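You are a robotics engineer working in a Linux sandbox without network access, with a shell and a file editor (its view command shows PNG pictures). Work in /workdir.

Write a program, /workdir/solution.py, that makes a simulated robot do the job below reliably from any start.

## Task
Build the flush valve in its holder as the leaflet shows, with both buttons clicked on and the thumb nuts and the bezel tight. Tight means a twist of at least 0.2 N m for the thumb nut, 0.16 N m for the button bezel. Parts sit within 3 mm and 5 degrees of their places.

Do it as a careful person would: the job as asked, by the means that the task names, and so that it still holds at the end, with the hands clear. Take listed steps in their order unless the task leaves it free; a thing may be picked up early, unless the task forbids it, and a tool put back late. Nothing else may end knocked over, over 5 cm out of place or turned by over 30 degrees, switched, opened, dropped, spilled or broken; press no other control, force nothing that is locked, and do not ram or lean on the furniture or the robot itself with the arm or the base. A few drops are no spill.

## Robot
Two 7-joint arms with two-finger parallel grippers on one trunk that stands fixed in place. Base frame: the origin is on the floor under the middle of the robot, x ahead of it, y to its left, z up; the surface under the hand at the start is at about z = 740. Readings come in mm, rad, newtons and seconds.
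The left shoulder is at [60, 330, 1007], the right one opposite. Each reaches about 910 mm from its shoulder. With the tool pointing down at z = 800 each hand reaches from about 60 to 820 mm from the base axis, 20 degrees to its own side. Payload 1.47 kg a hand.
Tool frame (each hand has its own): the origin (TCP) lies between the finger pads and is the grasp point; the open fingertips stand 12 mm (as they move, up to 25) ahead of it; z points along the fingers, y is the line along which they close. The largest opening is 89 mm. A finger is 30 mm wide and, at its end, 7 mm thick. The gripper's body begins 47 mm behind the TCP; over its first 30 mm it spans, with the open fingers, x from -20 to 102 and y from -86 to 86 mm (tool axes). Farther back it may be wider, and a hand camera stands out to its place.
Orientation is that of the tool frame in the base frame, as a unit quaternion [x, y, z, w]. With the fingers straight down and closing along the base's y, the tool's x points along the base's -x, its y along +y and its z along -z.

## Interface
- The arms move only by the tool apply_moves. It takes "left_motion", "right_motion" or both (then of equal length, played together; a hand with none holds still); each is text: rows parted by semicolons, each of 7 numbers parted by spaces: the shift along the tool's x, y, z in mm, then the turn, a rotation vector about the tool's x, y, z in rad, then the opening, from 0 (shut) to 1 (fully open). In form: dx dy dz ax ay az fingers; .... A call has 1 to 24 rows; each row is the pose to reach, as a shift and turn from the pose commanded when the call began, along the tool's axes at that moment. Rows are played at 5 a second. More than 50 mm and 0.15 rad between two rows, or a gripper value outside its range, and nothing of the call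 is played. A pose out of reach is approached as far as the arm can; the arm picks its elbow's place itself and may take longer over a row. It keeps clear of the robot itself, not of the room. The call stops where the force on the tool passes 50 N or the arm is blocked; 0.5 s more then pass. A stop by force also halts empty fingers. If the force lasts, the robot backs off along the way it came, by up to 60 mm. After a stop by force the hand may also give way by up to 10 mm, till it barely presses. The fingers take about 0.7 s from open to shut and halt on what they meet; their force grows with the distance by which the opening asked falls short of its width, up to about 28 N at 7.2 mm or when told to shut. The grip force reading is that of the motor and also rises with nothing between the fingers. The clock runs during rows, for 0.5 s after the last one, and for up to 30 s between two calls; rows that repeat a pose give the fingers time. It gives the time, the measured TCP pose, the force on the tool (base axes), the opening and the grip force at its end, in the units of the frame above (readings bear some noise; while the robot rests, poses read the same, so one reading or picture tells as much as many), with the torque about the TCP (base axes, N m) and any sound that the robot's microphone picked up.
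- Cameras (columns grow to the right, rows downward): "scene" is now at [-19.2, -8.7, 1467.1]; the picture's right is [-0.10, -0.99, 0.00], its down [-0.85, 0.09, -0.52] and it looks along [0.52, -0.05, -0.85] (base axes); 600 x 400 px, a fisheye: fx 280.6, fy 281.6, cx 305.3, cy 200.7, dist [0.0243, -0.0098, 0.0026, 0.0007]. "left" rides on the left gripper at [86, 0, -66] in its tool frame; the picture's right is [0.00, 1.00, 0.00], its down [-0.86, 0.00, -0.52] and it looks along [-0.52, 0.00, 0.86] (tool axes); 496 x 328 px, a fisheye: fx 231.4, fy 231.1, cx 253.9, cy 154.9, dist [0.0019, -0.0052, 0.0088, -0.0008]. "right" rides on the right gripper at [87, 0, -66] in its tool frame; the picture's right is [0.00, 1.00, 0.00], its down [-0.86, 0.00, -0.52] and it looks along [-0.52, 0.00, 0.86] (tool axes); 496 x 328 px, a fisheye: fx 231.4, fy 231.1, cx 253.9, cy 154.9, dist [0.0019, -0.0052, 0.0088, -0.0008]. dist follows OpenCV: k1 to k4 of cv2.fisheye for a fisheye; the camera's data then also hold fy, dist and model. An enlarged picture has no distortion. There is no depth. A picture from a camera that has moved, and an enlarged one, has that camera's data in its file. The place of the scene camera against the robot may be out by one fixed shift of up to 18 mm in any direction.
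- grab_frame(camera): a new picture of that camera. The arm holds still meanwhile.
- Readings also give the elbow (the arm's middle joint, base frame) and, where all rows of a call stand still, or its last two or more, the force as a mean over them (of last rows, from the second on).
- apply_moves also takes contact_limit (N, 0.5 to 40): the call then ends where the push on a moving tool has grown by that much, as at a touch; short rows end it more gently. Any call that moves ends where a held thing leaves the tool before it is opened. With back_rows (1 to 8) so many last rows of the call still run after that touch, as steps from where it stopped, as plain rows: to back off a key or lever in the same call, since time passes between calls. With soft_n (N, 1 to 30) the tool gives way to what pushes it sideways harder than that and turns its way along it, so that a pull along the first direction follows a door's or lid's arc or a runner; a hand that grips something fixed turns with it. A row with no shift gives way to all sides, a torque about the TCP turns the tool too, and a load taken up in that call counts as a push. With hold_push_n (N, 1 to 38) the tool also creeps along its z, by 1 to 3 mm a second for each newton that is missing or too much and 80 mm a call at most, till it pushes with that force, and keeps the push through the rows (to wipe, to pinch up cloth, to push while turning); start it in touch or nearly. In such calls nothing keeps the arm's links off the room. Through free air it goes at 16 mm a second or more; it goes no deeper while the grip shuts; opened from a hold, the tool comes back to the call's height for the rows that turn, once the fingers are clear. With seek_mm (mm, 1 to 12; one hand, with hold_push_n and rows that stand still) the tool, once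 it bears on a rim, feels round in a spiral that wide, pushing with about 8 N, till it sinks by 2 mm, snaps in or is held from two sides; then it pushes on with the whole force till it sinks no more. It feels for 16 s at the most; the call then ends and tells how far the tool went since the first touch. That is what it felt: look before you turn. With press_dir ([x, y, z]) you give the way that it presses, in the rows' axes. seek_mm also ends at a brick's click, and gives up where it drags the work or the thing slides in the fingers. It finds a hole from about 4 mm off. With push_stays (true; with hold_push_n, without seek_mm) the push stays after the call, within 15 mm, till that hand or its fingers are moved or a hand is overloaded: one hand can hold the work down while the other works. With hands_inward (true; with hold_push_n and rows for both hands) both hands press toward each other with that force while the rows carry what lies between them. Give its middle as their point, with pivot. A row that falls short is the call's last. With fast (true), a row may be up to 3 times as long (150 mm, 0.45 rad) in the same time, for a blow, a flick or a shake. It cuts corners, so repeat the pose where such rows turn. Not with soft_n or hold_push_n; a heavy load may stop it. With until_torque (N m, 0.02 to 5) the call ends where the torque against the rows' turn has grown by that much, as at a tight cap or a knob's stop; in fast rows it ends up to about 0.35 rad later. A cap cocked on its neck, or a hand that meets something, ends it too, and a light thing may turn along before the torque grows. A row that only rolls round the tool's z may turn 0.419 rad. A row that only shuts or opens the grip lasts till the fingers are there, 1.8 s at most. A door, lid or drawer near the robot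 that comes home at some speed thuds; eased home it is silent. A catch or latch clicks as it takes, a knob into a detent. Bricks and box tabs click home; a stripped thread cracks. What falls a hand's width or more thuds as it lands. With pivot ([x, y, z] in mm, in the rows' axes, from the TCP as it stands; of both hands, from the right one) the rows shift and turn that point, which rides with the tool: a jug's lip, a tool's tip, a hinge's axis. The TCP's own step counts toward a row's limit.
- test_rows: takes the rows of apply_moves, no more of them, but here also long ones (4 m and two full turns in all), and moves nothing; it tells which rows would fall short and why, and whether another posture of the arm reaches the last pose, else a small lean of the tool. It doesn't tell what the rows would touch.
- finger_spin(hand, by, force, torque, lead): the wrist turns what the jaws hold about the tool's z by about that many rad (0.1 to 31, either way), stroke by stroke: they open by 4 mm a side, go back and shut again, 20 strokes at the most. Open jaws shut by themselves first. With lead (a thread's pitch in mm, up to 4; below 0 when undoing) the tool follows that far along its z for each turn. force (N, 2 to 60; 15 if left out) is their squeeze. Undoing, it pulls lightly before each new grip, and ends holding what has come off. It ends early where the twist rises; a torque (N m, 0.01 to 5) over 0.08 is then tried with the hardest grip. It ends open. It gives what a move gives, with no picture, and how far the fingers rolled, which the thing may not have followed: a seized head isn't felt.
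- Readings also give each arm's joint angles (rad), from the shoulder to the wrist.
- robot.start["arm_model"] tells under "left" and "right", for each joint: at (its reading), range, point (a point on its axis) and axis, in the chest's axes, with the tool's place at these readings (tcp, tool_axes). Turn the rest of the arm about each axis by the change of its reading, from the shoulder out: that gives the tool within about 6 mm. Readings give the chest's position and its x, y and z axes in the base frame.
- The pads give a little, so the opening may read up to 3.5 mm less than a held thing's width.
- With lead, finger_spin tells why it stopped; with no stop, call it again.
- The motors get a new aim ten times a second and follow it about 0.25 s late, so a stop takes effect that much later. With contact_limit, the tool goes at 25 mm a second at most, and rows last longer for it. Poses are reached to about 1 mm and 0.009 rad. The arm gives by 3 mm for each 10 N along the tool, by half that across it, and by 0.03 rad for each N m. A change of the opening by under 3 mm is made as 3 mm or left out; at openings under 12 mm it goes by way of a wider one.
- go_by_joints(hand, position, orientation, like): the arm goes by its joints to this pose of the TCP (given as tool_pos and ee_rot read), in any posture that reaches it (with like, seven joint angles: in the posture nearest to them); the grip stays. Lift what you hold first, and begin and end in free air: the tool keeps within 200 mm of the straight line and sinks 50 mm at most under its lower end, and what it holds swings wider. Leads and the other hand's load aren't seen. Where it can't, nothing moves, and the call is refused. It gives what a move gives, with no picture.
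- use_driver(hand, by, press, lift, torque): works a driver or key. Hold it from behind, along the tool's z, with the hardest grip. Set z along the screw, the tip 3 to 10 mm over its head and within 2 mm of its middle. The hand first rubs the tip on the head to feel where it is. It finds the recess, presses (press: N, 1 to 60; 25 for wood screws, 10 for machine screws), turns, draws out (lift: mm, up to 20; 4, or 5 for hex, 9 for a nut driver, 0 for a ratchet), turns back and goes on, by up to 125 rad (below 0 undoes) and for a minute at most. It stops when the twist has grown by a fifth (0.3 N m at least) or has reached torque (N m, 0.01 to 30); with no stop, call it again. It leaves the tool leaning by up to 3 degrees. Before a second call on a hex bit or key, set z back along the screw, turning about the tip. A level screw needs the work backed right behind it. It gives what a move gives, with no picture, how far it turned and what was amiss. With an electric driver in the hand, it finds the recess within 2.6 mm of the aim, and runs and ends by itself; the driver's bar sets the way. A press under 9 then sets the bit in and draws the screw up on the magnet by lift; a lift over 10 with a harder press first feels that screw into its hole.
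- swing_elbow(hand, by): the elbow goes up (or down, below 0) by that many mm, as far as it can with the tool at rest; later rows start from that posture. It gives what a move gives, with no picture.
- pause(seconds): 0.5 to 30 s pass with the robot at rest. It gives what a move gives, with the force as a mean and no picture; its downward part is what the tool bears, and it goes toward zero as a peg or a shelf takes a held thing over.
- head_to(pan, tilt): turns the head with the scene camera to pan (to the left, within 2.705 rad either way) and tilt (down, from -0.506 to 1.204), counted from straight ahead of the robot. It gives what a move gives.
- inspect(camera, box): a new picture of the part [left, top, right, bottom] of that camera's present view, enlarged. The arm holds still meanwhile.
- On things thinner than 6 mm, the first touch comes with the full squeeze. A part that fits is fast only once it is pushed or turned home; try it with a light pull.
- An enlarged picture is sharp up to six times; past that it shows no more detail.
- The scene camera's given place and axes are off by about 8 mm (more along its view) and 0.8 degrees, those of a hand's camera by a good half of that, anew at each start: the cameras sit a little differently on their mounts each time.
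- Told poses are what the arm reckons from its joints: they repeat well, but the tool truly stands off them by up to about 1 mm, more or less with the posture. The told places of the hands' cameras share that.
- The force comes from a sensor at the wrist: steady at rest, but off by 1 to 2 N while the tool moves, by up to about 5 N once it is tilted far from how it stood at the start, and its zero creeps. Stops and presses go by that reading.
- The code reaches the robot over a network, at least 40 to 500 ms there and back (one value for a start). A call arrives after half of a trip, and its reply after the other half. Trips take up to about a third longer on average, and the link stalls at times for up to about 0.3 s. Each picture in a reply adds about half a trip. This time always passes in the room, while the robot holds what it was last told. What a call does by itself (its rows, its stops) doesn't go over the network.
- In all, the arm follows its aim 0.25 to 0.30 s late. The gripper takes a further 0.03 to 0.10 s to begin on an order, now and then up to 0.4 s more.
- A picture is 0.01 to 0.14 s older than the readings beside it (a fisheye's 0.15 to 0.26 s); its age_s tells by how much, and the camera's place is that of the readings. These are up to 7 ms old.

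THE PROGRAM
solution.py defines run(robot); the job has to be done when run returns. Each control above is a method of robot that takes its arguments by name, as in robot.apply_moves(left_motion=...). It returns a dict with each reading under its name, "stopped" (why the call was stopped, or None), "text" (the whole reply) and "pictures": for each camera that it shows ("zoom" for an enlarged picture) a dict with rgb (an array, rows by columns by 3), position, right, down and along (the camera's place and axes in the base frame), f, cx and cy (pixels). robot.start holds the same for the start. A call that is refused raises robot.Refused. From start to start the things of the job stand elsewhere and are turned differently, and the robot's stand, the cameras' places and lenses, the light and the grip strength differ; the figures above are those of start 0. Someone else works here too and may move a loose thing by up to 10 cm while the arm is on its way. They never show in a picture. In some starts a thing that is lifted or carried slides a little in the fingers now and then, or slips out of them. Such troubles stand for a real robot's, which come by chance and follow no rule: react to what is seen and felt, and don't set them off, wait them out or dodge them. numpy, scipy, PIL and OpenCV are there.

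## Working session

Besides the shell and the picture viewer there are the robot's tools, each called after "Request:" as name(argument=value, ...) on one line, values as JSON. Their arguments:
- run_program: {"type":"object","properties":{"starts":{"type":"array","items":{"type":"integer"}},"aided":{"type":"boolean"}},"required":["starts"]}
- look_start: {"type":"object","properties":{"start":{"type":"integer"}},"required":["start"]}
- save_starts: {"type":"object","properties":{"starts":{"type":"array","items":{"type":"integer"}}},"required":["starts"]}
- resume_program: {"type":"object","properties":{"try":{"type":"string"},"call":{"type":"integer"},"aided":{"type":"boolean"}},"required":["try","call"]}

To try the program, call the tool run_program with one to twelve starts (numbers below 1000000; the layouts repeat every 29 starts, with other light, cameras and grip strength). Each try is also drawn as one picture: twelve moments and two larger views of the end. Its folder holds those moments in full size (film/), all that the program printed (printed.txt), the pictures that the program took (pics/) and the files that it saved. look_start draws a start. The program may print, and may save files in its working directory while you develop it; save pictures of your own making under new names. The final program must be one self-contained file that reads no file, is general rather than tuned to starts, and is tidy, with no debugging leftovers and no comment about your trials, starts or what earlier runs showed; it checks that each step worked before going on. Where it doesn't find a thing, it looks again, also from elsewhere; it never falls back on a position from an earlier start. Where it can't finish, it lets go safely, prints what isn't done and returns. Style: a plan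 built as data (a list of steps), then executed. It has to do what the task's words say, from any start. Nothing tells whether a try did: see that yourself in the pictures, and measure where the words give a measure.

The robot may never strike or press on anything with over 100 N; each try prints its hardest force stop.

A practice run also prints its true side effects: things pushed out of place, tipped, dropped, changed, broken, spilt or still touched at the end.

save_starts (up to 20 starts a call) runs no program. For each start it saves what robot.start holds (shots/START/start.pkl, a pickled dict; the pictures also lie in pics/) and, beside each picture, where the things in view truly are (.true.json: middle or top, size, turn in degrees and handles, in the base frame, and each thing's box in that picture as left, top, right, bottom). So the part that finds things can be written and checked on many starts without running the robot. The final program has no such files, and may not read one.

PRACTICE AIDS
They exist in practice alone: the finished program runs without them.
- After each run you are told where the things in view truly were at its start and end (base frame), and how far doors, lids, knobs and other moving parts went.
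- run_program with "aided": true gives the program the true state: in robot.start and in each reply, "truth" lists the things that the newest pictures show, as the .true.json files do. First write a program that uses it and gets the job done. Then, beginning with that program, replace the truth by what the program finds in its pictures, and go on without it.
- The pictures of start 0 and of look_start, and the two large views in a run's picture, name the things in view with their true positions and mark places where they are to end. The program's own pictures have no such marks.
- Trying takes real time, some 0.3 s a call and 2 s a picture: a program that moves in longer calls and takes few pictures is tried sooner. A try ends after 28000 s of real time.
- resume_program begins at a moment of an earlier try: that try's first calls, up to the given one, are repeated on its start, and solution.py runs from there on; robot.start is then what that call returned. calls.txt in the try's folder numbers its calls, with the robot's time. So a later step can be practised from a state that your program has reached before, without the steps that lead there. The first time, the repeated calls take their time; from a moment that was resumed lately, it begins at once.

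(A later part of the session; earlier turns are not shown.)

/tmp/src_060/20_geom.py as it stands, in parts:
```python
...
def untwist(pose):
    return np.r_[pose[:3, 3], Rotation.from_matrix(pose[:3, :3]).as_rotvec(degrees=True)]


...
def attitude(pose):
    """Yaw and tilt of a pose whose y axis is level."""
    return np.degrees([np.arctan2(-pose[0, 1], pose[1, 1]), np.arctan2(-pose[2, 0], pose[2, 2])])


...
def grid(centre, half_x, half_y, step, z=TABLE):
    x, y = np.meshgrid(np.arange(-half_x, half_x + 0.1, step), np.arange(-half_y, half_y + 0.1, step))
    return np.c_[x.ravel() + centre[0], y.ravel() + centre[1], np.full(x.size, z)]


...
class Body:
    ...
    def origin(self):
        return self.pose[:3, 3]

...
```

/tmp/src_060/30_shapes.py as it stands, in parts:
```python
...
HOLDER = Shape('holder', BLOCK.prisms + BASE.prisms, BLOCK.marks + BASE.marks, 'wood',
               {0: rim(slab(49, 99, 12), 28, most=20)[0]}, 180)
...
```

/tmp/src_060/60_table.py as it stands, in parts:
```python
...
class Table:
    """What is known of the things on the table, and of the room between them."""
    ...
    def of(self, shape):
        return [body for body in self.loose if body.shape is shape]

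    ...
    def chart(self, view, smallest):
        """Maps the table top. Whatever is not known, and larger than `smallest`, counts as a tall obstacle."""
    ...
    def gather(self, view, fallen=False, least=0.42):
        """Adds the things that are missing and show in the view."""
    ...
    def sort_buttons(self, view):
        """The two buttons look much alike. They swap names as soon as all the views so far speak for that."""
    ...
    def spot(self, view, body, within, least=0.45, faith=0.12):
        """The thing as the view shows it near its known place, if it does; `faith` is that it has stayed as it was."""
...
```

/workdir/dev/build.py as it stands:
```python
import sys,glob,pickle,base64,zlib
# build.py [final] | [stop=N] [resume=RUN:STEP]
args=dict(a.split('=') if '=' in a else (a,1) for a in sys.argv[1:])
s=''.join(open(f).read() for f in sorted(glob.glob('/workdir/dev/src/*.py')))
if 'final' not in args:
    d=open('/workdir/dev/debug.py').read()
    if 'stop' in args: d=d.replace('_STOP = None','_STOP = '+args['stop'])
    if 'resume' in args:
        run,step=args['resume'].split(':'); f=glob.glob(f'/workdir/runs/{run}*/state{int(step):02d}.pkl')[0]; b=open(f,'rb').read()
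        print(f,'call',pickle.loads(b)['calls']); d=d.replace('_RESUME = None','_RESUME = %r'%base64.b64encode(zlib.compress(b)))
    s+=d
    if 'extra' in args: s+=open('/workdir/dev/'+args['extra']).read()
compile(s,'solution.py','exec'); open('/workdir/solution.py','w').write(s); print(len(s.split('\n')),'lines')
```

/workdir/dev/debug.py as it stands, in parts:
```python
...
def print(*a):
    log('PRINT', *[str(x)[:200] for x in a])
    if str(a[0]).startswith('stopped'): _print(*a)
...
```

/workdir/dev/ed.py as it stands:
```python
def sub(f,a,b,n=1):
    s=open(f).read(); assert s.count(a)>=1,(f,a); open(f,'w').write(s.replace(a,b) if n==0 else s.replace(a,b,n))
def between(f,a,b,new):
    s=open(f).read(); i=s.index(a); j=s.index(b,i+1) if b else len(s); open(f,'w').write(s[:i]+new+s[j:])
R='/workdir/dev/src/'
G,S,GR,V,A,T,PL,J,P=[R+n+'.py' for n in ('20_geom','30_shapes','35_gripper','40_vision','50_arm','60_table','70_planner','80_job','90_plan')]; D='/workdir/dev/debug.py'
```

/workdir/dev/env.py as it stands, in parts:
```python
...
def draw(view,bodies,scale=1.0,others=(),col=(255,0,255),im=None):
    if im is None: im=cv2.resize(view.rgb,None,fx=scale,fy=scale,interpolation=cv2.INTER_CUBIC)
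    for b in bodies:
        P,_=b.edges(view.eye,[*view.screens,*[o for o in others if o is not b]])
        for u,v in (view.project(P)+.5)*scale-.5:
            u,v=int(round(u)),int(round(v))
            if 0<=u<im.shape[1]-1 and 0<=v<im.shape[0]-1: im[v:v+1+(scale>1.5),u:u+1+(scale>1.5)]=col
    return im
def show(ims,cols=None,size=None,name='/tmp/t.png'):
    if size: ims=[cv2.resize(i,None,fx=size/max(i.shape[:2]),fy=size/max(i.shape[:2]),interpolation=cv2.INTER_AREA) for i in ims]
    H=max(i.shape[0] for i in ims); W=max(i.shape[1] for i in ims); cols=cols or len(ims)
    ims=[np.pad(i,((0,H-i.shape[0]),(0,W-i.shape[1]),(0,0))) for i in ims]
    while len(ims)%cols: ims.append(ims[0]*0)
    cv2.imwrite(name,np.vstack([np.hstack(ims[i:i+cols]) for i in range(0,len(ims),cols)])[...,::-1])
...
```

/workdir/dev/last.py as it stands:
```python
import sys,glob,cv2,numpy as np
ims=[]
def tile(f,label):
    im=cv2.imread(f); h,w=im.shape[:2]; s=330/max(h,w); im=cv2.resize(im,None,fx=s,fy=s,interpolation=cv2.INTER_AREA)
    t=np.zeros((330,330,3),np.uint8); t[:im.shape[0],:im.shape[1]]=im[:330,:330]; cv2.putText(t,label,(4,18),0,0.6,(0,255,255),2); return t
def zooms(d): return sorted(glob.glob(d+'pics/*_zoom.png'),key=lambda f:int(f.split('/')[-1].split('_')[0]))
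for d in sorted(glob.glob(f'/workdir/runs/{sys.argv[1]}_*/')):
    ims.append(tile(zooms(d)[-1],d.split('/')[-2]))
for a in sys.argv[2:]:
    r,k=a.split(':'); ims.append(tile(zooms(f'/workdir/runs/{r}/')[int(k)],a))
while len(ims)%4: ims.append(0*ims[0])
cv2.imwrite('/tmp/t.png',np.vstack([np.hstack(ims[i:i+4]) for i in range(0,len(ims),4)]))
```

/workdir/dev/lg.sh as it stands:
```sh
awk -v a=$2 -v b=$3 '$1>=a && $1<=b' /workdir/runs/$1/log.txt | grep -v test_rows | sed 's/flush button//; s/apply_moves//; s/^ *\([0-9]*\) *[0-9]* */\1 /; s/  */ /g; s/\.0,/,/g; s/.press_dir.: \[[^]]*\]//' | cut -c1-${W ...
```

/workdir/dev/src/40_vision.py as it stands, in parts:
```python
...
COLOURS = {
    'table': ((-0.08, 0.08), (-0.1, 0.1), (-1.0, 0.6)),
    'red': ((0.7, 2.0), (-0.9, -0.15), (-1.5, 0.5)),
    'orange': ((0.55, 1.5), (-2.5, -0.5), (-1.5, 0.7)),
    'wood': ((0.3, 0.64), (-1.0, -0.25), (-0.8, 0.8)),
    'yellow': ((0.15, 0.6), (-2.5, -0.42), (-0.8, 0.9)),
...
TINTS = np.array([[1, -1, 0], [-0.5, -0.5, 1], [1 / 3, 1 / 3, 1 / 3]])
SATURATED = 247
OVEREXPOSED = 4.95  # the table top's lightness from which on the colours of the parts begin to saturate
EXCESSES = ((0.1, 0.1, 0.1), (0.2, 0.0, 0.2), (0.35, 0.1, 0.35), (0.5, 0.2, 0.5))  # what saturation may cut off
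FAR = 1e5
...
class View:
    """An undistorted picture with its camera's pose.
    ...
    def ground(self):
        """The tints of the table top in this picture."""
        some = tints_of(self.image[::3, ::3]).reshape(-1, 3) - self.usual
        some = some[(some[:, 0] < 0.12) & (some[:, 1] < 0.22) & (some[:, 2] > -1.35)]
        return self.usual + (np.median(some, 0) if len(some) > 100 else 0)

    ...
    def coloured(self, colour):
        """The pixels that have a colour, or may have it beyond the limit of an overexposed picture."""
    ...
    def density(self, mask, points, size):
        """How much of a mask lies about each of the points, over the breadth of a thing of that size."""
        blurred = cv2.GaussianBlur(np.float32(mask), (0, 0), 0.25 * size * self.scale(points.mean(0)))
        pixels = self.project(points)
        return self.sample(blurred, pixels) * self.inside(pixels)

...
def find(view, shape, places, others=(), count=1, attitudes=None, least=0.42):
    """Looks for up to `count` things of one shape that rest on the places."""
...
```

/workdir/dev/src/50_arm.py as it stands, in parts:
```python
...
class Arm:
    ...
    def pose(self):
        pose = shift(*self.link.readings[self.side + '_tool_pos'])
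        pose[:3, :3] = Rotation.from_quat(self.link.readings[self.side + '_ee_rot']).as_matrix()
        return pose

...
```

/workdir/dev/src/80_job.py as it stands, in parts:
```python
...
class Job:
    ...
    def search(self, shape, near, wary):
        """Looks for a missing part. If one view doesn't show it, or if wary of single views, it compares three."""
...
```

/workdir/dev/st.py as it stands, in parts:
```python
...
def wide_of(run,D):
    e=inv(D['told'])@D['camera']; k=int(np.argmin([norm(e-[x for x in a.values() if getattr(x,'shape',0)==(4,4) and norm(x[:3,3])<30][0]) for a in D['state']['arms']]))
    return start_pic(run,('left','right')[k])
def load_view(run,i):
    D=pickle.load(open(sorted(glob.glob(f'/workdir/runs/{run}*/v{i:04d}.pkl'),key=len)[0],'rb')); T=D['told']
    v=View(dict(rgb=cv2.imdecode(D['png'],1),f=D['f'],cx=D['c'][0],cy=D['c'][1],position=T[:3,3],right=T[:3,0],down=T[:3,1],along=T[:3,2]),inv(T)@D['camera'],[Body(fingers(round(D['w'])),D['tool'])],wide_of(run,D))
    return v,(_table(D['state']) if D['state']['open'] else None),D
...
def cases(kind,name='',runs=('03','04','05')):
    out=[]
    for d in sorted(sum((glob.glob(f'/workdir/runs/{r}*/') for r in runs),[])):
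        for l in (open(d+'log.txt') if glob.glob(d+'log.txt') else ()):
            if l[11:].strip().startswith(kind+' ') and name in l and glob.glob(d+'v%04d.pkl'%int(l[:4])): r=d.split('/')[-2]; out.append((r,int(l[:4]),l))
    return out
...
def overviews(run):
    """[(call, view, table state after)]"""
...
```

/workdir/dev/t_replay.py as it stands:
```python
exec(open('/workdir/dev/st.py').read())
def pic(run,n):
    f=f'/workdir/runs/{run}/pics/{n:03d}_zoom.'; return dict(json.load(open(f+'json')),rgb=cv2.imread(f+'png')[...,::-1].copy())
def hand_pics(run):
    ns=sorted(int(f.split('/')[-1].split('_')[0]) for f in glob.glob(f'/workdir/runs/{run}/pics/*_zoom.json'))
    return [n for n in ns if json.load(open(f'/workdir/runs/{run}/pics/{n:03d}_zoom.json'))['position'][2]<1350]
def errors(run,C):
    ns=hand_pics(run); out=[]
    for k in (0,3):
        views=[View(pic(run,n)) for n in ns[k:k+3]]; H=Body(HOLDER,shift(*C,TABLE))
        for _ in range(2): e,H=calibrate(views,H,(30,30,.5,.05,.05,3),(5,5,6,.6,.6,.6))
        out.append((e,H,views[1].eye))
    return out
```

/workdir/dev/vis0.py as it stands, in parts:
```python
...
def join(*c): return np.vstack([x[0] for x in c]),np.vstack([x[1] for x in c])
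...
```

```bash
cd /workdir; sed -n 8,48p dev/src/80_job.py; grep -n "def find_all\|def get_bearings\|calibrate(" dev/src/80_job.py
cat > /tmp/f.py <<'E'
exec(open('/workdir/dev/t_replay.py').read())
rng=np.random.default_rng(0)
KINDS=dict(warm=(1.2,1,.85),cold=(.82,1,1.22),magenta=(1.18,1,1.2),green=(.85,1,.82),dark=None,bright=None)
def alter(rgb,kind,light):
    g=np.float32(KINDS[kind] or [np.exp((3.95 if kind=='dark' else 5.38)-light)]*3); x=rgb*g
    if kind=='dark': x=x+cv2.GaussianBlur(np.float32(rng.normal(0,2.2,x.shape)),(0,0),0.6)
    if kind=='bright': x=cv2.bilateralFilter(np.float32(x),5,12,2)
    return np.uint8(np.clip(x+.5,0,255))
def altered(v,wide,kind):
    T=v.told; L=v.usual[2]
    return View(dict(rgb=alter(v.rgb,kind,L),f=v.focal,cx=v.centre[0],cy=v.centre[1],position=T[:3,3],right=T[:3,0],down=T[:3,1],along=T[:3,2]),inv(T)@v.camera,v.screens,wide and dict(wide,rgb=alter(wide['rgb'],kind,L)))
def diff(a,b):
    if a is None or b is None: return (99,99) if (a is None)!=(b is None) else (0,0)
    ang=np.degrees(np.arccos(np.clip(a.pose[:3,2]@b.pose[:3,2],-1,1)))
    if a.shape.period: ang=norm(untwist(inv(a.pose)@b.pose)[3:])
    return norm(a.middle-b.middle),ang
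def hands(run):
  for kind in ('refresh','spot'):
    for r,n,l in cases(kind,runs=(run,)):
      v,tb,D=load_view(r,n)
      m=re.search(kind+r' ([a-z ]+) \[(.*?)\]',l)
      if tb is None or not m: continue
      p=np.array(m.group(2).split(),float); c=[b for b in tb.loose if b.shape.name==m.group(1)]
      if not c: continue
      b=min(c,key=lambda b:norm(b.origin-p)); a=tb.spot(v,b,14); out=[]
      for k in KINDS:
        c=tb.spot(altered(v,wide_of(r,D),k),b,14); d=diff(a,c)
        if d[0]>1.2 or d[1]>4 or (a and c and c.rating<min(0.65,a.rating-0.15)): out.append('%s %.1f %.0f r%.2f'%(k,*d,c.rating if c else 0))
      if out: print(kind,n,b.shape.name,a and round(a.rating,2),'|',' | '.join(out),flush=True)
if __name__=='__main__' and sys.argv[1:]:
    for run in sys.argv[1:]: print(run); hands(run)
E
(timeout 550 python /tmp/f.py 059_start2903 059_start2920 > /tmp/f1.txt 2>&1 & timeout 550 python /tmp/f.py 059_start2916 059_start2906 > /tmp/f2.txt 2>&1; wait); cat /tmp/f1.txt /tmp/f2.txt | cut -c1-190 | head -70
```

```text
class Job:
    """The robot at its table: looking, taking hold and putting down."""

    def __init__(self, robot, needed):
        self.link = Link(robot)
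        self.arms = [Arm(self.link, side) for side in ('left', 'right')]
        self.table = Table(needed)
        self.head_error = np.eye(4)
        self.lessons = Lessons()

    def make_way(self, arm):
        for other in self.arms:
            if other is not arm:
                self.park(other)

    def can_reach(self, arm, goals):
        fault = arm.fault(goals)
        if 'other arm' in fault:
            self.make_way(arm)
            fault = arm.fault(goals)
        if fault and arm.contorted and not arm.load:
            self.park(arm)
            fault = arm.fault(goals)
        return not fault

    def travel(self, arm, goal, opening=None):
        """Takes an arm to a pose by a clear way, once the other arm has made room."""
        if goal is not arm.home:
            self.make_way(arm)
        widest = arm.opening if opening is None else max(opening, arm.opening)
        obstacles = self.table.obstacles() if self.table.block else []
        corners = flight(arm, arm.pose, goal, obstacles, widest, arm.load)
        if norm(corners[0][:3, 3] - arm.pose[:3, 3]) > 3:
            arm.go(corners[0])
        arm.asked = arm.asked if opening is None else opening
        arm.go(*corners[1:], corners[-1], goal)

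    def park(self, arm):
        try:
            if norm(arm.pose[:3, 3] - arm.home[:3, 3]) > 20:
                self.travel(arm, arm.home)
91:                error, holder = calibrate(views, holder, (30, 30, 0.5, 0.05, 0.05, 3), (5, 5, 6, 0.6, 0.6, 0.6))
97:        self.head_error = calibrate([overview], holder, np.zeros(6), (12, 12, 15, 0.9, 0.9, 0.9))[0]
059_start2903
refresh 642 small flush button 0.92 | warm 10.5 180 r0.66 | magenta 10.6 180 r0.70
spot 644 small flush button 1.0 | magenta 9.9 180 r0.67
059_start2920
059_start2916
refresh 89 overflow tube 0.85 | bright 0.3 0 r0.58
refresh 230 float collar 0.92 | bright 0.6 0 r0.61
refresh 345 valve bridge 0.81 | bright 0.7 0 r0.47
refresh 644 small flush button 0.75 | dark 0.3 0 r0.55
refresh 672 small flush button 0.5 | warm 0.7 178 r0.52 | dark 6.2 180 r0.49
refresh 700 small flush button 0.79 | bright 99.0 99 r0.00
059_start2906
refresh 574 push rod 0.79 | bright 0.2 0 r0.62
```

```bash
cd /workdir; cat > /tmp/e.py <<'E'
exec(open('/workdir/dev/ed.py').read())
between(V,"    def coloured(self, colour):","    def density(",'''    def coloured(self, colour):
        """The pixels that have a colour, or may have it where glare or overexposure saturates them."""
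        if colour not in self.masks:
            low, high = np.transpose(COLOURS[colour])
            mask = self.masks[colour] = cv2.inRange(self.tints, low, high) > 0
            if colour == 'chrome' or self.ground[2] > OVEREXPOSED:
                saturated = self.image >= SATURATED
                wholly = saturated.all(-1)
                partly = saturated.any(-1) & ~wholly
                mask[wholly] = colour in ('white', 'chrome')
                for excess in EXCESSES:
                    tints = self.tints[partly] + np.float32(saturated[partly]) @ np.float32(TINTS * excess).T
                    mask[partly] |= ((low <= tints) & (tints <= high)).all(1)
        return self.masks[colour]

''')
E
python /tmp/e.py; sed -n 76,98p dev/src/80_job.py; grep -n "NEEDED\|needed" dev/src/90_plan.py
cat > /tmp/g.py <<'E'
import sys; runs=sys.argv[1:]; sys.argv=sys.argv[:1]
exec(open('/tmp/f.py').read())
for run in runs:
    c,v,tb=overviews(run)[0]; print(run); base=None
    for k in (None,*KINDS):
        w=altered(v,None,k) if k else v; t0=time.time()
        h=find(w,HOLDER,grid((580,0),330,400,5),least=0.2)
        t=Table(tb.needed); t.block=tb.block; t.chart(w,95); t.gather(w); t.gather(w); t.sort_buttons(w); t.chart(w,50)
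        base=base or t
        lost=[b.shape.name for b in base.loose if not any(norm(b.middle-o.middle)<8 for o in t.loose if o.shape is b.shape)]
        extra=[b.shape.name for b in t.loose if not any(norm(b.middle-o.middle)<8 for o in base.loose if o.shape is b.shape)]
        print('  ',k,'holder',['%.1f r%.2f'%(norm(x.origin-tb.block.origin),x.rating) for x in h],'n',len(t.loose),'open %.2f'%(t.open.sum()/base.open.sum()),'lost',lost,'extra',extra,'%.0fs'%(time.time()-t0),flush=True)
E
(timeout 560 python /tmp/g.py 059_start2903 059_start2920 > /tmp/f1.txt 2>&1 & timeout 560 python /tmp/g.py 059_start2916 059_start2906 > /tmp/f2.txt 2>&1; wait); cat /tmp/f1.txt /tmp/f2.txt | cut -c1-190 | head -50
```

```text
        self.table.block = Body(BLOCK, pose)
        self.table.built[FOOTING] = Body(BASE, pose)

    def find_holder(self, overview):
        """Finds the holder, and with it how the hands' cameras sit on their mounts."""
        found = find(overview, HOLDER, grid((580, 0), 330, 400, 5), least=0.2)
        if not found:
            raise Trouble('the holder is not to be seen')
        holder = found[0]
        self.set_holder(holder.pose)
        self.table.chart(overview, 95)
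        for arm in sorted(self.arms, key=lambda arm: -norm(arm.shoulder - holder.origin)):
            views = [self.look_at(holder.origin + [0, 0, 50], 145, arms=[arm], winding=winding)
                     for winding in (-90, 0, 90)]
            for _ in range(2):
                error, holder = calibrate(views, holder, (30, 30, 0.5, 0.05, 0.05, 3), (5, 5, 6, 0.6, 0.6, 0.6))
                holder = holder.moved(max(
                    (holder.pose, holder.pose @ turn(z=180)),
                    key=lambda pose: sum(view.support(Body(SEAT, pose)) for view in views)))
            arm.camera_error = error
            self.set_holder(shift(*holder.origin[:2], TABLE) @ turn(z=attitude(holder.pose)[0]))
        self.head_error = calibrate([overview], holder, np.zeros(6), (12, 12, 15, 0.9, 0.9, 0.9))[0]

059_start2903
   None holder ['0.1 r0.90'] n 17 open 1.00 lost [] extra [] 19s
   warm holder ['0.2 r0.90'] n 17 open 1.00 lost [] extra [] 20s
   cold holder ['0.1 r0.90'] n 17 open 1.00 lost [] extra [] 20s
   magenta holder ['0.2 r0.90'] n 17 open 1.00 lost [] extra [] 20s
   green holder ['0.2 r0.90'] n 17 open 1.00 lost [] extra [] 20s
   dark holder ['0.2 r0.87'] n 17 open 1.00 lost [] extra [] 18s
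   bright holder ['0.2 r0.90'] n 14 open 1.00 lost ['float collar', 'rod rack', 'push rod', 'push rod'] extra ['float collar'] 27s
059_start2920
   None holder ['0.1 r0.90'] n 17 open 1.00 lost [] extra [] 24s
   warm holder ['0.1 r0.90'] n 17 open 1.00 lost [] extra [] 23s
   cold holder ['0.1 r0.90'] n 17 open 1.00 lost [] extra [] 25s
   magenta holder ['0.1 r0.90'] n 17 open 1.00 lost [] extra [] 25s
   green holder ['0.1 r0.90'] n 17 open 1.00 lost [] extra [] 22s
   dark holder ['0.1 r0.85'] n 17 open 1.00 lost [] extra [] 20s
   bright holder ['0.1 r0.89'] n 17 open 1.00 lost [] extra [] 29s
059_start2916
   None holder ['0.2 r0.92'] n 17 open 1.00 lost [] extra [] 19s
   warm holder ['0.1 r0.93'] n 17 open 1.00 lost [] extra [] 18s
   cold holder ['0.2 r0.92'] n 17 open 1.00 lost [] extra [] 19s
   magenta holder ['0.2 r0.92'] n 17 open 1.00 lost [] extra [] 19s
   green holder ['0.2 r0.93'] n 17 open 1.00 lost [] extra [] 18s
   dark holder ['0.1 r0.91'] n 17 open 1.00 lost [] extra [] 19s
   bright holder ['0.1 r0.93'] n 17 open 1.00 lost ['valve bridge'] extra ['valve bridge'] 23s
059_start2906
   None holder ['0.1 r0.92'] n 17 open 1.00 lost [] extra [] 21s
   warm holder ['0.1 r0.92'] n 17 open 1.00 lost [] extra [] 19s
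   cold holder ['0.1 r0.91'] n 17 open 1.00 lost [] extra [] 20s
   magenta holder ['0.1 r0.91'] n 17 open 1.00 lost [] extra [] 21s
   green holder ['0.1 r0.92'] n 17 open 1.00 lost [] extra [] 20s
   dark holder ['0.1 r0.89'] n 17 open 1.00 lost ['large flush button', 'small flush button'] extra ['small flush button', 'large flush button'] 22s
   bright holder ['0.1 r0.92'] n 17 open 1.00 lost [] extra [] 23s
```

```bash
cd /workdir; cat > /tmp/e.py <<'E'
exec(open('/workdir/dev/ed.py').read())
sub(V,"EXCESSES = ((0.1, 0.1, 0.1), (0.2, 0.0, 0.2), (0.35, 0.1, 0.35), (0.5, 0.2, 0.5))  # what saturation may cut off",
"# How much of each channel may be cut off where it saturates (logarithmic).\nEXCESSES = ((0.02, 0.14, 0.0), (0.1, 0.07, 0.1), (0.2, 0.0, 0.2), (0.35, 0.1, 0.35), (0.5, 0.2, 0.5))")
sub(V,"""                    mask[partly] |= ((low <= tints) & (tints <= high)).all(1)
""","""                    mask[partly] |= ((low <= tints) & (tints <= high)).all(1)
                if colour in ('white', 'chrome'):
                    mask &= ~(partly & self.coloured('table'))
""")
E
python /tmp/e.py; sed -i 's/^def alter(/if __import__("os").environ.get("K"): KINDS={k:KINDS[k] for k in __import__("os").environ["K"].split()}\ndef alter(/' /tmp/f.py
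(K="bright" timeout 560 python /tmp/g.py 059_start2903 059_start2916 > /tmp/f1.txt 2>&1 & K="warm magenta bright" timeout 560 python /tmp/f.py 059_start2903 059_start2916 059_start2922 > /tmp/f2.txt 2>&1; wait); cat /tmp/f1.txt /tmp/f2.txt | cut -c1-190 | head -50
```

```text
059_start2903
   None holder ['0.1 r0.90'] n 17 open 1.00 lost [] extra [] 21s
   bright holder ['0.2 r0.90'] n 15 open 1.07 lost ['float collar', 'rod rack', 'push rod', 'push rod'] extra ['float collar', 'rod rack'] 35s
059_start2916
   None holder ['0.2 r0.92'] n 17 open 1.00 lost [] extra [] 21s
   bright holder ['0.1 r0.93'] n 17 open 1.00 lost ['valve bridge'] extra ['valve bridge'] 23s
059_start2903
059_start2916
refresh 89 overflow tube 0.85 | bright 0.3 0 r0.58
refresh 230 float collar 0.92 | bright 0.6 0 r0.61
refresh 345 valve bridge 0.81 | bright 0.7 0 r0.47
refresh 672 small flush button 0.5 | warm 0.7 178 r0.52
refresh 700 small flush button 0.79 | bright 99.0 99 r0.00
059_start2922
```

```bash
cd /workdir; cat > /tmp/g2.py <<'E'
import sys; runs=sys.argv[1:]; sys.argv=sys.argv[:1]
exec(open('/tmp/f.py').read())
run=runs[0]
c,v,tb=overviews(run)[0]; w=altered(v,None,'bright')
t=Table(tb.needed); t.block=tb.block; t.chart(w,95); t.gather(w)
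for b in t.loose:
    if b.shape.name in ('rod rack','float collar','valve bridge'): print(run,b.shape.name,b.origin,np.round(attitude(b.pose)),round(b.rating,2),'| was',[(o.origin.round(),np.round(attitude(o.pose))) for o in tb.of(b.shape)])
im=draw(w,t.loose); show([im[250:800,300:1700]],size=1100,name=f'/tmp/{run}.png')
E
(python /tmp/g2.py 059_start2903 & python /tmp/g2.py 059_start2916; wait); python -c "
import cv2,numpy as np
cv2.imwrite('/tmp/t.png',np.vstack([cv2.imread('/tmp/059_start2903.png'),cv2.imread('/tmp/059_start2916.png')]))"
```

```text
059_start2916 valve bridge [453.3  -63.55 771.  ] [166. 180.] 0.8 | was [(array([469., -66., 740.]), array([-14.,  -0.]))]
059_start2916 float collar [671.22  90.04 740.  ] [-0. -0.] 0.86 | was [(array([657., 299., 740.]), array([ 0., -0.])), (array([670.,  90., 740.]), array([0., 0.]))]
059_start2916 float collar [657.67 299.67 740.  ] [ 0. -0.] 0.73 | was [(array([657., 299., 740.]), array([ 0., -0.])), (array([670.,  90., 740.]), array([0., 0.]))]
059_start2916 rod rack [ 564.22 -190.09  740.  ] [180.   0.] 0.89 | was [(array([ 564., -190.,  740.]), array([180.,   0.]))]
059_start2903 valve bridge [431.13 258.5  740.  ] [90. -0.] 0.83 | was [(array([431., 258., 740.]), array([90.,  0.]))]
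059_start2903 float collar [423.93 112.53 740.  ] [-0. -0.] 0.99 | was [(array([627., 265., 740.]), array([-0., -0.])), (array([424., 112., 740.]), array([ 0., -0.]))]
059_start2903 float collar [ 515.98 -110.37  740.  ] [-0.  0.] 0.63 | was [(array([627., 265., 740.]), array([-0., -0.])), (array([424., 112., 740.]), array([ 0., -0.]))]
059_start2903 rod rack [1062.08   -9.99  740.  ] [-178.    0.] 0.5 | was [(array([ 516., -141.,  740.]), array([-180.,    0.]))]
```

View /tmp/t.png

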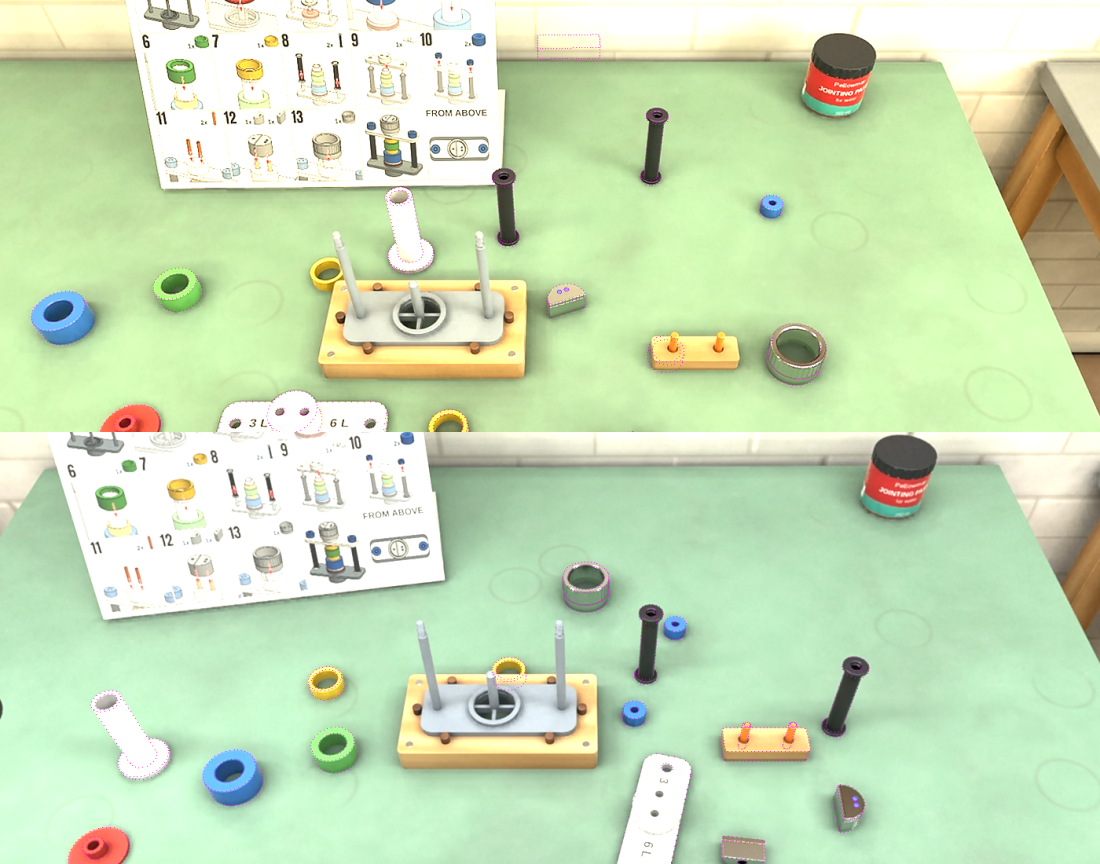

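```bash
cd /workdir; cat > /tmp/e.py <<'E'
exec(open('/workdir/dev/ed.py').read())
sub(V,"EXCESSES = ((0.02, 0.14, 0.0), (0.1, 0.07, 0.1), ","EXCESSES = ((0.1, 0.1, 0.1), ")
sub(V,"""                if colour in ('white', 'chrome'):
                    mask &= ~(partly & self.coloured('table'))
""","")
E
python /tmp/e.py; grep -n "^FAMILIES" -B1 -A2 dev/src/*.py; diff /tmp/src_060/40_vision.py dev/src/40_vision.py; grep -n "View\|_wrap(" dev/debug.py | head -40; cat dev/odd.sh
```

```text
dev/src/30_shapes.py-85-# Things of one family may be taken for each other. The plainest to recognise come first.
dev/src/30_shapes.py:86:FAMILIES = ((BRIDGE,), (SEAL,), (COLLAR,), (SMALL_FLOAT,), (LARGE_FLOAT, NUT), (RACK,), (ROD,), (TUBE,), (SPACER,),
dev/src/30_shapes.py-87-            (BEZEL, LARGE_BUTTON, SMALL_BUTTON))
dev/src/30_shapes.py-88-TWINS = {LARGE_BUTTON: SMALL_BUTTON, SMALL_BUTTON: LARGE_BUTTON}
17a18,22
> TINTS = np.array([[1, -1, 0], [-0.5, -0.5, 1], [1 / 3, 1 / 3, 1 / 3]])
> SATURATED = 247
> OVEREXPOSED = 4.95  # the table top's lightness from which on the colours of the parts begin to saturate
> # How much of each channel may be cut off where it saturates (logarithmic).
> EXCESSES = ((0.1, 0.1, 0.1), (0.2, 0.0, 0.2), (0.35, 0.1, 0.35), (0.5, 0.2, 0.5))
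28a34,52
> def tints_of(colours):
>     """The redness, blueness and lightness of each pixel."""
>     return cv2.transform(np.log(colours + np.float32(4)), TINTS)
> 
> 
> def table_tints(picture):
>     """The tints that the table top has for a camera, going by a picture that shows most of it."""
>     seen = carry(inv(camera_pose(picture)), grid((570, 0), 100, 400, 10))
>     aside = norm(seen[:, :2], axis=1, keepdims=True) + 1e-6
>     spread = np.arctan2(aside, seen[:, 2:]) / aside if 'dist' in picture else 1 / seen[:, 2:]
>     pixels = (picture['cx'], picture['cy']) + picture['f'] * spread * seen[:, :2]
>     column, row = np.clip(pixels, 0, np.array(picture['rgb'].shape[1::-1]) - 1).astype(int).T
>     some = tints_of(picture['rgb'][None, row, column])[0]
>     for _ in range(3):
>         strangeness = norm((some - np.median(some, 0)) * [1, 1, 0.2], axis=1)
>         some = some[strangeness <= np.percentile(strangeness, 75)]
>     return np.median(some, 0)
> 
> 
48c72,75
<     """An undistorted picture with its camera's pose; `screens` are bodies known to stand in the way."""
---
>     """An undistorted picture with its camera's pose.
> 
>     `screens` are bodies known to stand in the way. A close view needs a `wide` one by the same camera to judge colours.
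>     """
50c77
<     def __init__(self, picture, error=np.eye(4), screens=()):
---
>     def __init__(self, picture, error=np.eye(4), screens=(), wide=None):
51a79
>         self.usual = table_tints(wide or picture)
85a114,120
>     def ground(self):
>         """The tints of the table top in this picture."""
>         some = tints_of(self.image[::3, ::3]).reshape(-1, 3) - self.usual
>         some = some[(some[:, 0] < 0.12) & (some[:, 1] < 0.22) & (some[:, 2] > -1.35)]
>         return self.usual + (np.median(some, 0) if len(some) > 100 else 0)
> 
>     @cached_property
87,91c122,124
<         """The redness, blueness and lightness of each pixel."""
<         tints = cv2.transform(np.log(self.image + 4), np.array([[1, -1, 0], [-0.5, -0.5, 1], [1 / 3, 1 / 3, 1 / 3]]))
<         some = tints[::3, ::3].reshape(-1, 3)
<         some = some[(some[:, 0] < -0.04) & (some[:, 1] < 0.05) & (some[:, 2] > 3.3)]
<         tints -= np.median(some, 0) if len(some) > 100 else (-0.14, -0.17, 4.7)
---
>         """The tints of each pixel against the table top."""
>         tints = tints_of(self.image)
>         tints -= self.ground
94a128
>         """The pixels that have a colour, or may have it where glare or overexposure saturates them."""
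96c130,139
<             self.masks[colour] = cv2.inRange(self.tints, *np.transpose(COLOURS[colour])) > 0
---
>             low, high = np.transpose(COLOURS[colour])
>             mask = self.masks[colour] = cv2.inRange(self.tints, low, high) > 0
>             if colour == 'chrome' or self.ground[2] > OVEREXPOSED:
>                 saturated = self.image >= SATURATED
>                 wholly = saturated.all(-1)
>                 partly = saturated.any(-1) & ~wholly
>                 mask[wholly] = colour in ('white', 'chrome')
>                 for excess in EXCESSES:
>                     tints = self.tints[partly] + np.float32(saturated[partly]) @ np.float32(TINTS * excess).T
>                     mask[partly] |= ((low <= tints) & (tints <= high)).all(1)
26:def _wrap(cls, name):
30:@_wrap(Link, 'call')
43:@_wrap(Arm, 'play')
49:@_wrap(Arm, 'view')
55:@_wrap(Job, 'find_holder')
58:@_wrap(Job, 'survey')
62:@_wrap(Job, 'search')
64:@_wrap(Job, 'choose')
69:@_wrap(Job, 'take')
71:@_wrap(Job, 'drag')
73:@_wrap(Table, 'clues')
76:@_wrap(Table, 'examine')
80:@_wrap(Table, 'refresh')
84:@_wrap(Table, 'spot')
89:@_wrap(Table, 'sort_buttons')
100:@_wrap(Job, 'sight')
104:@_wrap(Job, 'check_seat')
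108:@_wrap(Job, 'push_down')
111:@_wrap(Arm, 'view_load')
116:@_wrap(Fit, 'slide_on')
# only the steps with something unusual
python /workdir/dev/sm.py "$@" | grep -E "^==|SEARCH|DROP|STUCK|REFUSED|CRASH|held\(|seek.*seek|sNone|\[[0-9]+ [a-zA-Z]" | cut -c1-${W:-420}
```

```bash
cd /workdir; python dev/build.py; df -h /workdir | tail -1; free -m | head -2
```

```text
2550 lines
/dev/vda        252G   15G   67G  19% /
               total        used        free      shared  buff/cache   available
Mem:            3984         424        3239          13         616        3560
```

Request:
run_program(starts=[4377,5003], aided=true)

```text
start 4377: the program ran to its end; ended at 1872 s after 897 calls; force stops 0; side effects: none; picture: runs/062_start4377/film.png
truly, at the start (base frame, mm): valve seal middle [584.0, 503.0, 748.0], turned -63.0 degrees; overflow tube middle [738.0, 154.0, 789.0], turned -77.0 degrees; large float middle [426.0, 191.0, 753.0], turned -125.0 degrees; float collar middle [511.0, 209.0, 747.0], turned 153.0 degrees; small float middle [611.0, 317.0, 751.0], turned -7.0 degrees; float collar middle [465.0, 414.0, 747.0], turned 168.0 degrees; column spacer middle [435.0, -71.0, 790.0], turned 75.0 degrees; push rod middle [565.0, -166.0, 763.0], turned -90.0 degrees; column spacer middle [442.0, -169.0, 790.0], turned -38.0 degrees; push rod middle [565.0, -214.0, 763.0], turned -90.0 degrees; valve bridge middle [493.0, 47.0, 755.0], turned 105.0 degrees; thumb nut middle [588.0, -38.0, 747.0], turned 138.0 degrees; thumb nut middle [608.0, -383.0, 747.0], turned -105.0 degrees; small flush button middle [651.0, -113.0, 749.0], turned -55.0 degrees; large flush button middle [468.0, -297.0, 752.0], turned 102.0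 degrees; button bezel middle [750.0, -17.0, 756.0], turned 112.0 degrees
truly, at the end (base frame, mm): valve seal middle [594.0, 101.0, 790.0], turned -114.0 degrees; overflow tube middle [595.0, 100.0, 835.0], turned -59.0 degrees; large float middle [594.0, 101.0, 805.0], turned -143.0 degrees; float collar middle [595.0, 101.0, 825.0], turned 125.0 degrees; small float middle [595.0, 101.0, 844.0], turned -36.0 degrees; float collar middle [595.0, 100.0, 862.0], turned 139.0 degrees; column spacer middle [594.0, 162.0, 826.0], turned 106.0 degrees; push rod middle [594.0, 113.0, 907.0], turned -74.0 degrees; column spacer middle [596.0, 28.0, 826.0], turned -20.0 degrees; push rod middle [595.0, 89.0, 907.0], turned -89.0 degrees; valve bridge middle [594.0, 96.0, 891.0], turned -89.0 degrees; thumb nut middle [594.0, 162.0, 892.0], turned 155.0 degrees; thumb nut middle [596.0, 28.0, 892.0], turned -73.0 degrees; small flush button middle [594.0, 113.0, 919.0], turned -89.0 degrees; large flush button middle [595.0, 91.0, 919.0], turned -90.0 degrees; button bezel middle [594.0, 101.0, 912.0], turned 129.0 degrees

start 5003: the program ran to its end; ended at 2232 s after 1083 calls; force stops 0; side effects: none; picture: runs/062_start5003/film.png
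truly, at the start (base frame, mm): valve seal middle [625.0, 225.0, 748.0], turned 154.0 degrees; overflow tube middle [377.0, 355.0, 789.0], turned 82.0 degrees; large float middle [464.0, 446.0, 753.0], turned -94.0 degrees; float collar middle [716.0, 55.0, 747.0], turned 153.0 degrees; small float middle [494.0, 190.0, 751.0], turned 138.0 degrees; float collar middle [384.0, 220.0, 747.0], turned 29.0 degrees; column spacer middle [488.0, -134.0, 790.0], turned -43.0 degrees; push rod middle [515.0, -216.0, 763.0], turned -90.0 degrees; column spacer middle [707.0, -171.0, 790.0], turned 65.0 degrees; push rod middle [515.0, -264.0, 763.0], turned -90.0 degrees; valve bridge middle [428.0, 39.0, 755.0], turned -62.0 degrees; thumb nut middle [580.0, -278.0, 747.0], turned 68.0 degrees; thumb nut middle [635.0, 103.0, 747.0], turned 43.0 degrees; small flush button middle [363.0, -263.0, 749.0], turned -177.0 degrees; large flush button middle [675.0, -276.0, 752.0], turned -77.0 degrees; button bezel middle [713.0, -379.0, 756.0], turned -116.0 degrees
truly, at the end (base frame, mm): valve seal middle [545.0, 50.0, 790.0], turned 123.0 degrees; overflow tube middle [545.0, 49.0, 835.0], turned 53.0 degrees; large float middle [544.0, 49.0, 805.0], turned -136.0 degrees; float collar middle [545.0, 49.0, 825.0], turned 155.0 degrees; small float middle [545.0, 49.0, 844.0], turned 126.0 degrees; float collar middle [545.0, 49.0, 862.0], turned 19.0 degrees; column spacer middle [544.0, 111.0, 826.0], turned -18.0 degrees; push rod middle [545.0, 62.0, 907.0], turned -60.0 degrees; column spacer middle [545.0, -23.0, 826.0], turned 78.0 degrees; push rod middle [545.0, 38.0, 907.0], turned -30.0 degrees; valve bridge middle [545.0, 45.0, 891.0], turned -89.0 degrees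; thumb nut middle [546.0, -23.0, 892.0], turned 69.0 degrees; thumb nut middle [544.0, 111.0, 892.0], turned -30.0 degrees; small flush button middle [545.0, 62.0, 919.0], turned -87.0 degrees; large flush button middle [545.0, 40.0, 919.0], turned -90.0 degrees; button bezel middle [545.0, 50.0, 912.0], turned -69.0 degrees
```

```bash
cd /workdir; W=600 bash dev/odd.sh 062; cat runs/062_start5003/printed.txt | grep -v "^done" | head; cat runs/062_start4377/printed.txt | grep -v "^done" | head; grep -c "TAKE L" runs/062_start4377/log.txt; python dev/last.py 062
```

```text
== 062_start4377
2@45: L0 [62 the valve seal has slipped out of the fingers] SEARCH(63) L0 seek ok s-0.3/.98
9@330: R0 [362 PRINT load r0.87 t0 z45.8 .0 t1 z787.0] ok s-1.0/.83
10@367: L0 [387 the valve bridge has slipped out of the fingers] SEARCH(388) L0 ok s0.3/.92
19@697: R30> L60> [746 the small flush button does not lie as it seemed to] SEARCH(747) L60> L0 ok s0.8/.95
== 062_start5003
17@555: R0 thud [576 the large flush button has slipped out of the fingers] sNone/.00 SEARCH(586) L0> held(625 r0.98 d5) L60> L0 ok s-0.1/.97
19@711: L0> L60> [764 the small flush button has slipped out of the fingers] SEARCH(765) R0 [796 the small flush button does not lie as it seemed to] L0 [812 the small flush button does not lie as it seemed to] L15> L60> L0> held(890 r0.88 d4) L60> L0 ok s2.6/.98
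17
```

View /tmp/t.png

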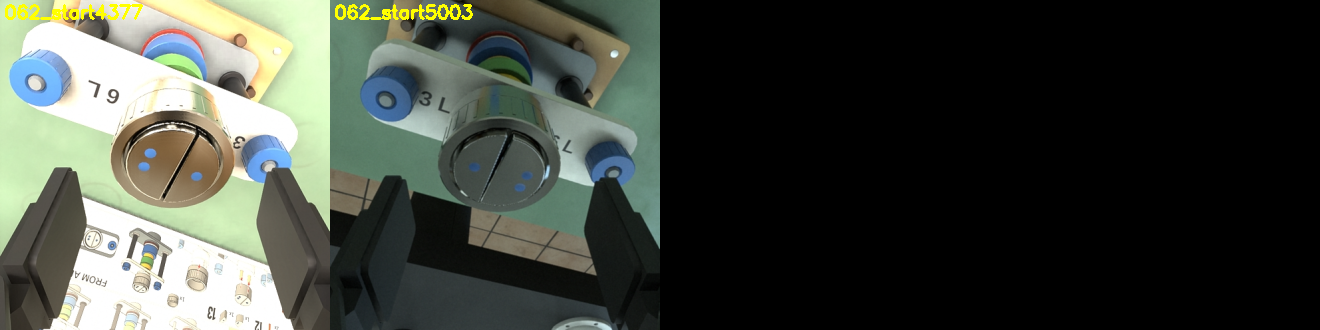

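```bash
cd /workdir; bash dev/lg.sh 062_start5003 755 830 | cut -c1-170 | head -32; bash dev/lg.sh 062_start5003 560 586 | cut -c1-190 | head -14; bash dev/lg.sh 062_start4377 378 388 | cut -c1-170 | head; grep -n "seat 2.6" -B4 -A6 runs/062_start5003/log.txt | cut -c1-200
```

```text
763 held small [559.8 244.7 810.4] rot[ 1.5 -0.4 117.7] r0.98 d [-1.1 0.1 1.1 1.1 -1.3 2.1] truth [560, 243, 822.0] y-66.0 t0 z810.0
764 {'contact_limit': 6.0} | [570.2, 227, 808.7] F [-0.2, 0.1, -0.2] w 32.6 stopped in row 7 (left hand): the held t []
764 PRINT put the small button on its rod: the small has slipped out of the fingers
765 SEARCH small {'wary': False}
778 survey clues [array([526.1, 198.6]), array([530., 200.]), array([580., 10.]), array([590., 100.])]
782 doubt -6.32
782 refresh None
785 choose right [525.3 197.4 781. ] h144 t0.0 w17/31 -> [545.4 63.8 958.5] h-0 t0.0 cost 6.6 FINAL 4.7s
789 doubt -6.65
789 refresh small [526.7 196.6 740. ] rot[ -0. 0. -127.] r0.82 truth [525, 196, 752.0] y53.0 t180 z740.0
791 spot small [526.2 197. 740. ] rot[ -0. 0. -127.6] r0.84
792 choose right [525.8 196.4 781. ] h142 t0.0 w17/31 -> [545.4 63.8 958.5] h-0 t-0.0 cost 6.5 FINAL 0.6s
792 TAKE R0
796 spot small [525.8 196.8 764. ] rot[ 80. -161.2 -0. ] r0.93
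796 PRINT put the small button on its rod: the small does not lie as it seemed to
801 choose left [525.4 196.3 767. ] h-37 t0.0 w17/31 -> [485.4 242.8 768. ] h-0 t0.0 cost 1.1 STOP 12.3s
804 doubt -6.94
804 refresh small [525.9 198.1 740. ] rot[ 0. 0. -127.1] r0.73 truth [525, 196, 752.0] y53.0 t180 z740.0
806 spot small [525.2 198.2 740. ] rot[ -0. -0. -127.2] r0.91
807 choose left [529.3 203.6 779.8] h53 t0.0 w41/55 -> [545.4 56.4 957.3] h270 t0.0 cost 8.8 FINAL 0.7s
807 TAKE L0
812 spot small [525.1 197.6 764. ] rot[ 79.6 -161.4 0. ] r0.96
812 PRINT put the small button on its rod: the small does not lie as it seemed to
814 choose left [521.6 199.5 770. ] h-38 t15.0 w17/31 -> [481.5 242.8 771. ] h-0 t15.0 cost 2.2 STOP 6.9s
817 doubt -7.53
817 refresh small [525.3 197.6 764. ] rot[-79.8 161.3 -0. ] r0.84 truth [525, 196, 752.0] y53.0 t180 z740.0
819 spot small [525.4 197.6 764. ] rot[ 80.5 -161. 0. ] r0.93
820 choose left [521.9 199.4 770. ] h-37 t15.0 w17/31 -> [481.5 242.8 771. ] h-0 t15.0 cost 2.2 STOP 8.1s
820 TAKE L15>
824 spot small [525.5 197.6 764. ] rot[ 80.7 -160.9 0. ] r0.92
828 spot small [525.6 197.5 764. ] rot[ 80.8 -160.9 0. ] r0.94
561 spot large [ 675.4 -278.7 740. ] rot[ 0. -0. -77.] r0.80
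562 choose right [ 674.9 -276.4 776.9] h13 t0.0 w23/37 -> [545.4 41.5 953.4] h-0 t-0.0 cost 3.7 FINAL 0.5s
562 TAKE R0
566 spot large [ 675.2 -278.6 740. ] rot[ 0. -0. -77.8] r0.97
570 spot large [ 675.2 -278.4 740. ] rot[ 0. -0. -77.] r0.92
576 {} | [617.2, -131.2, 911.7] F [0.4, 0.6, -0.1] w 15.4 stopped in row 5 (right hand): the held thing left the tool; the commanded pose is now the measured one ['heard:
576 PRINT put the large button on its rod: the large has slipped out of the fingers
586 seat None large [545.4 39.1 908. ] rot[ -0. -0. -90.1] r0.00 truth [570, -108, 752.0] y22.0 t90 z738.0
586 SEARCH large {'wary': False}
379 spot valve bridge [492.3 46.8 740. ] rot[ 0. 0. -75.4] r0.83
383 spot valve bridge [492.4 46.9 740. ] rot[ 0. 0. -75.4] r0.87
387 {} | [493.3, 42.4, 823.9] F [0.1, 0.7, -0.1] w 40.0 stopped in row 3 (left hand): the held thing left the tool; the commanded pose is now the measured one []
387 PRINT put the bridge on the columns: the valve bridge has slipped out of the fingers
388 SEARCH valve bridge {'wary': False}
374- 946  1917   sight valve bridge [-1.3  0.7  0.7] yaw -0.8 sup 0.92
375- 950  1922   held small flush button [545.5  63.7 936.5] rot[-1.1  0.2 89.4] r0.94 d [ 1.3 -0.  -0.3 -0.7  0.7 -0. ] truth [545.0, 64.0, 948.0] y-90.0 t1 z935.0
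376- 950  1922   sight valve bridge [-0.8  1.   0.5] yaw -0.7 sup 0.92
377- 953  1928   slide True err [ 0.3  0.3 -0. ] bottom [544.9  64.5 917.1] F [0.5, 0.0, 0.2]
378: 957  1932   seat 2.6 small flush button [546.1  64.  910.6] rot[-0.5 -0.3 84.3] r0.98 truth [545.0, 64.0, 920.0] y-96.0 t0 z908.0
379- 957  1932 PRINT done: put the small button on its rod
380- 958  1934 STEP 20 click the button on real 3298
381- 962  1937   seat 1.5 small flush button [544.8  63.9 909.5] rot[-0.2 -0.1 83.6] r1.00 truth [545.0, 64.0, 920.0] y-96.0 t0 z908.0
382- 966  1944     apply_moves {'contact_limit': 3} | [545.2, 63.6, 956.8] F [0.4, 0.4, 1.1] w 0.0 stopped in row 8 (left hand): TOUCH's li []
383- 967  1948     apply_moves {'hold_push_n': 5} | [545.3, 63.9, 956.7] F [-0.3, -0.1, 5.8] w 0.0  []
384- 968  1951     apply_moves {'hold_push_n': 38, 'soft_n': 2} | [544.8, 63.7, 955.7] F [0.8, -0.9, 38.4] w 0.0  ['heard: snap']
```

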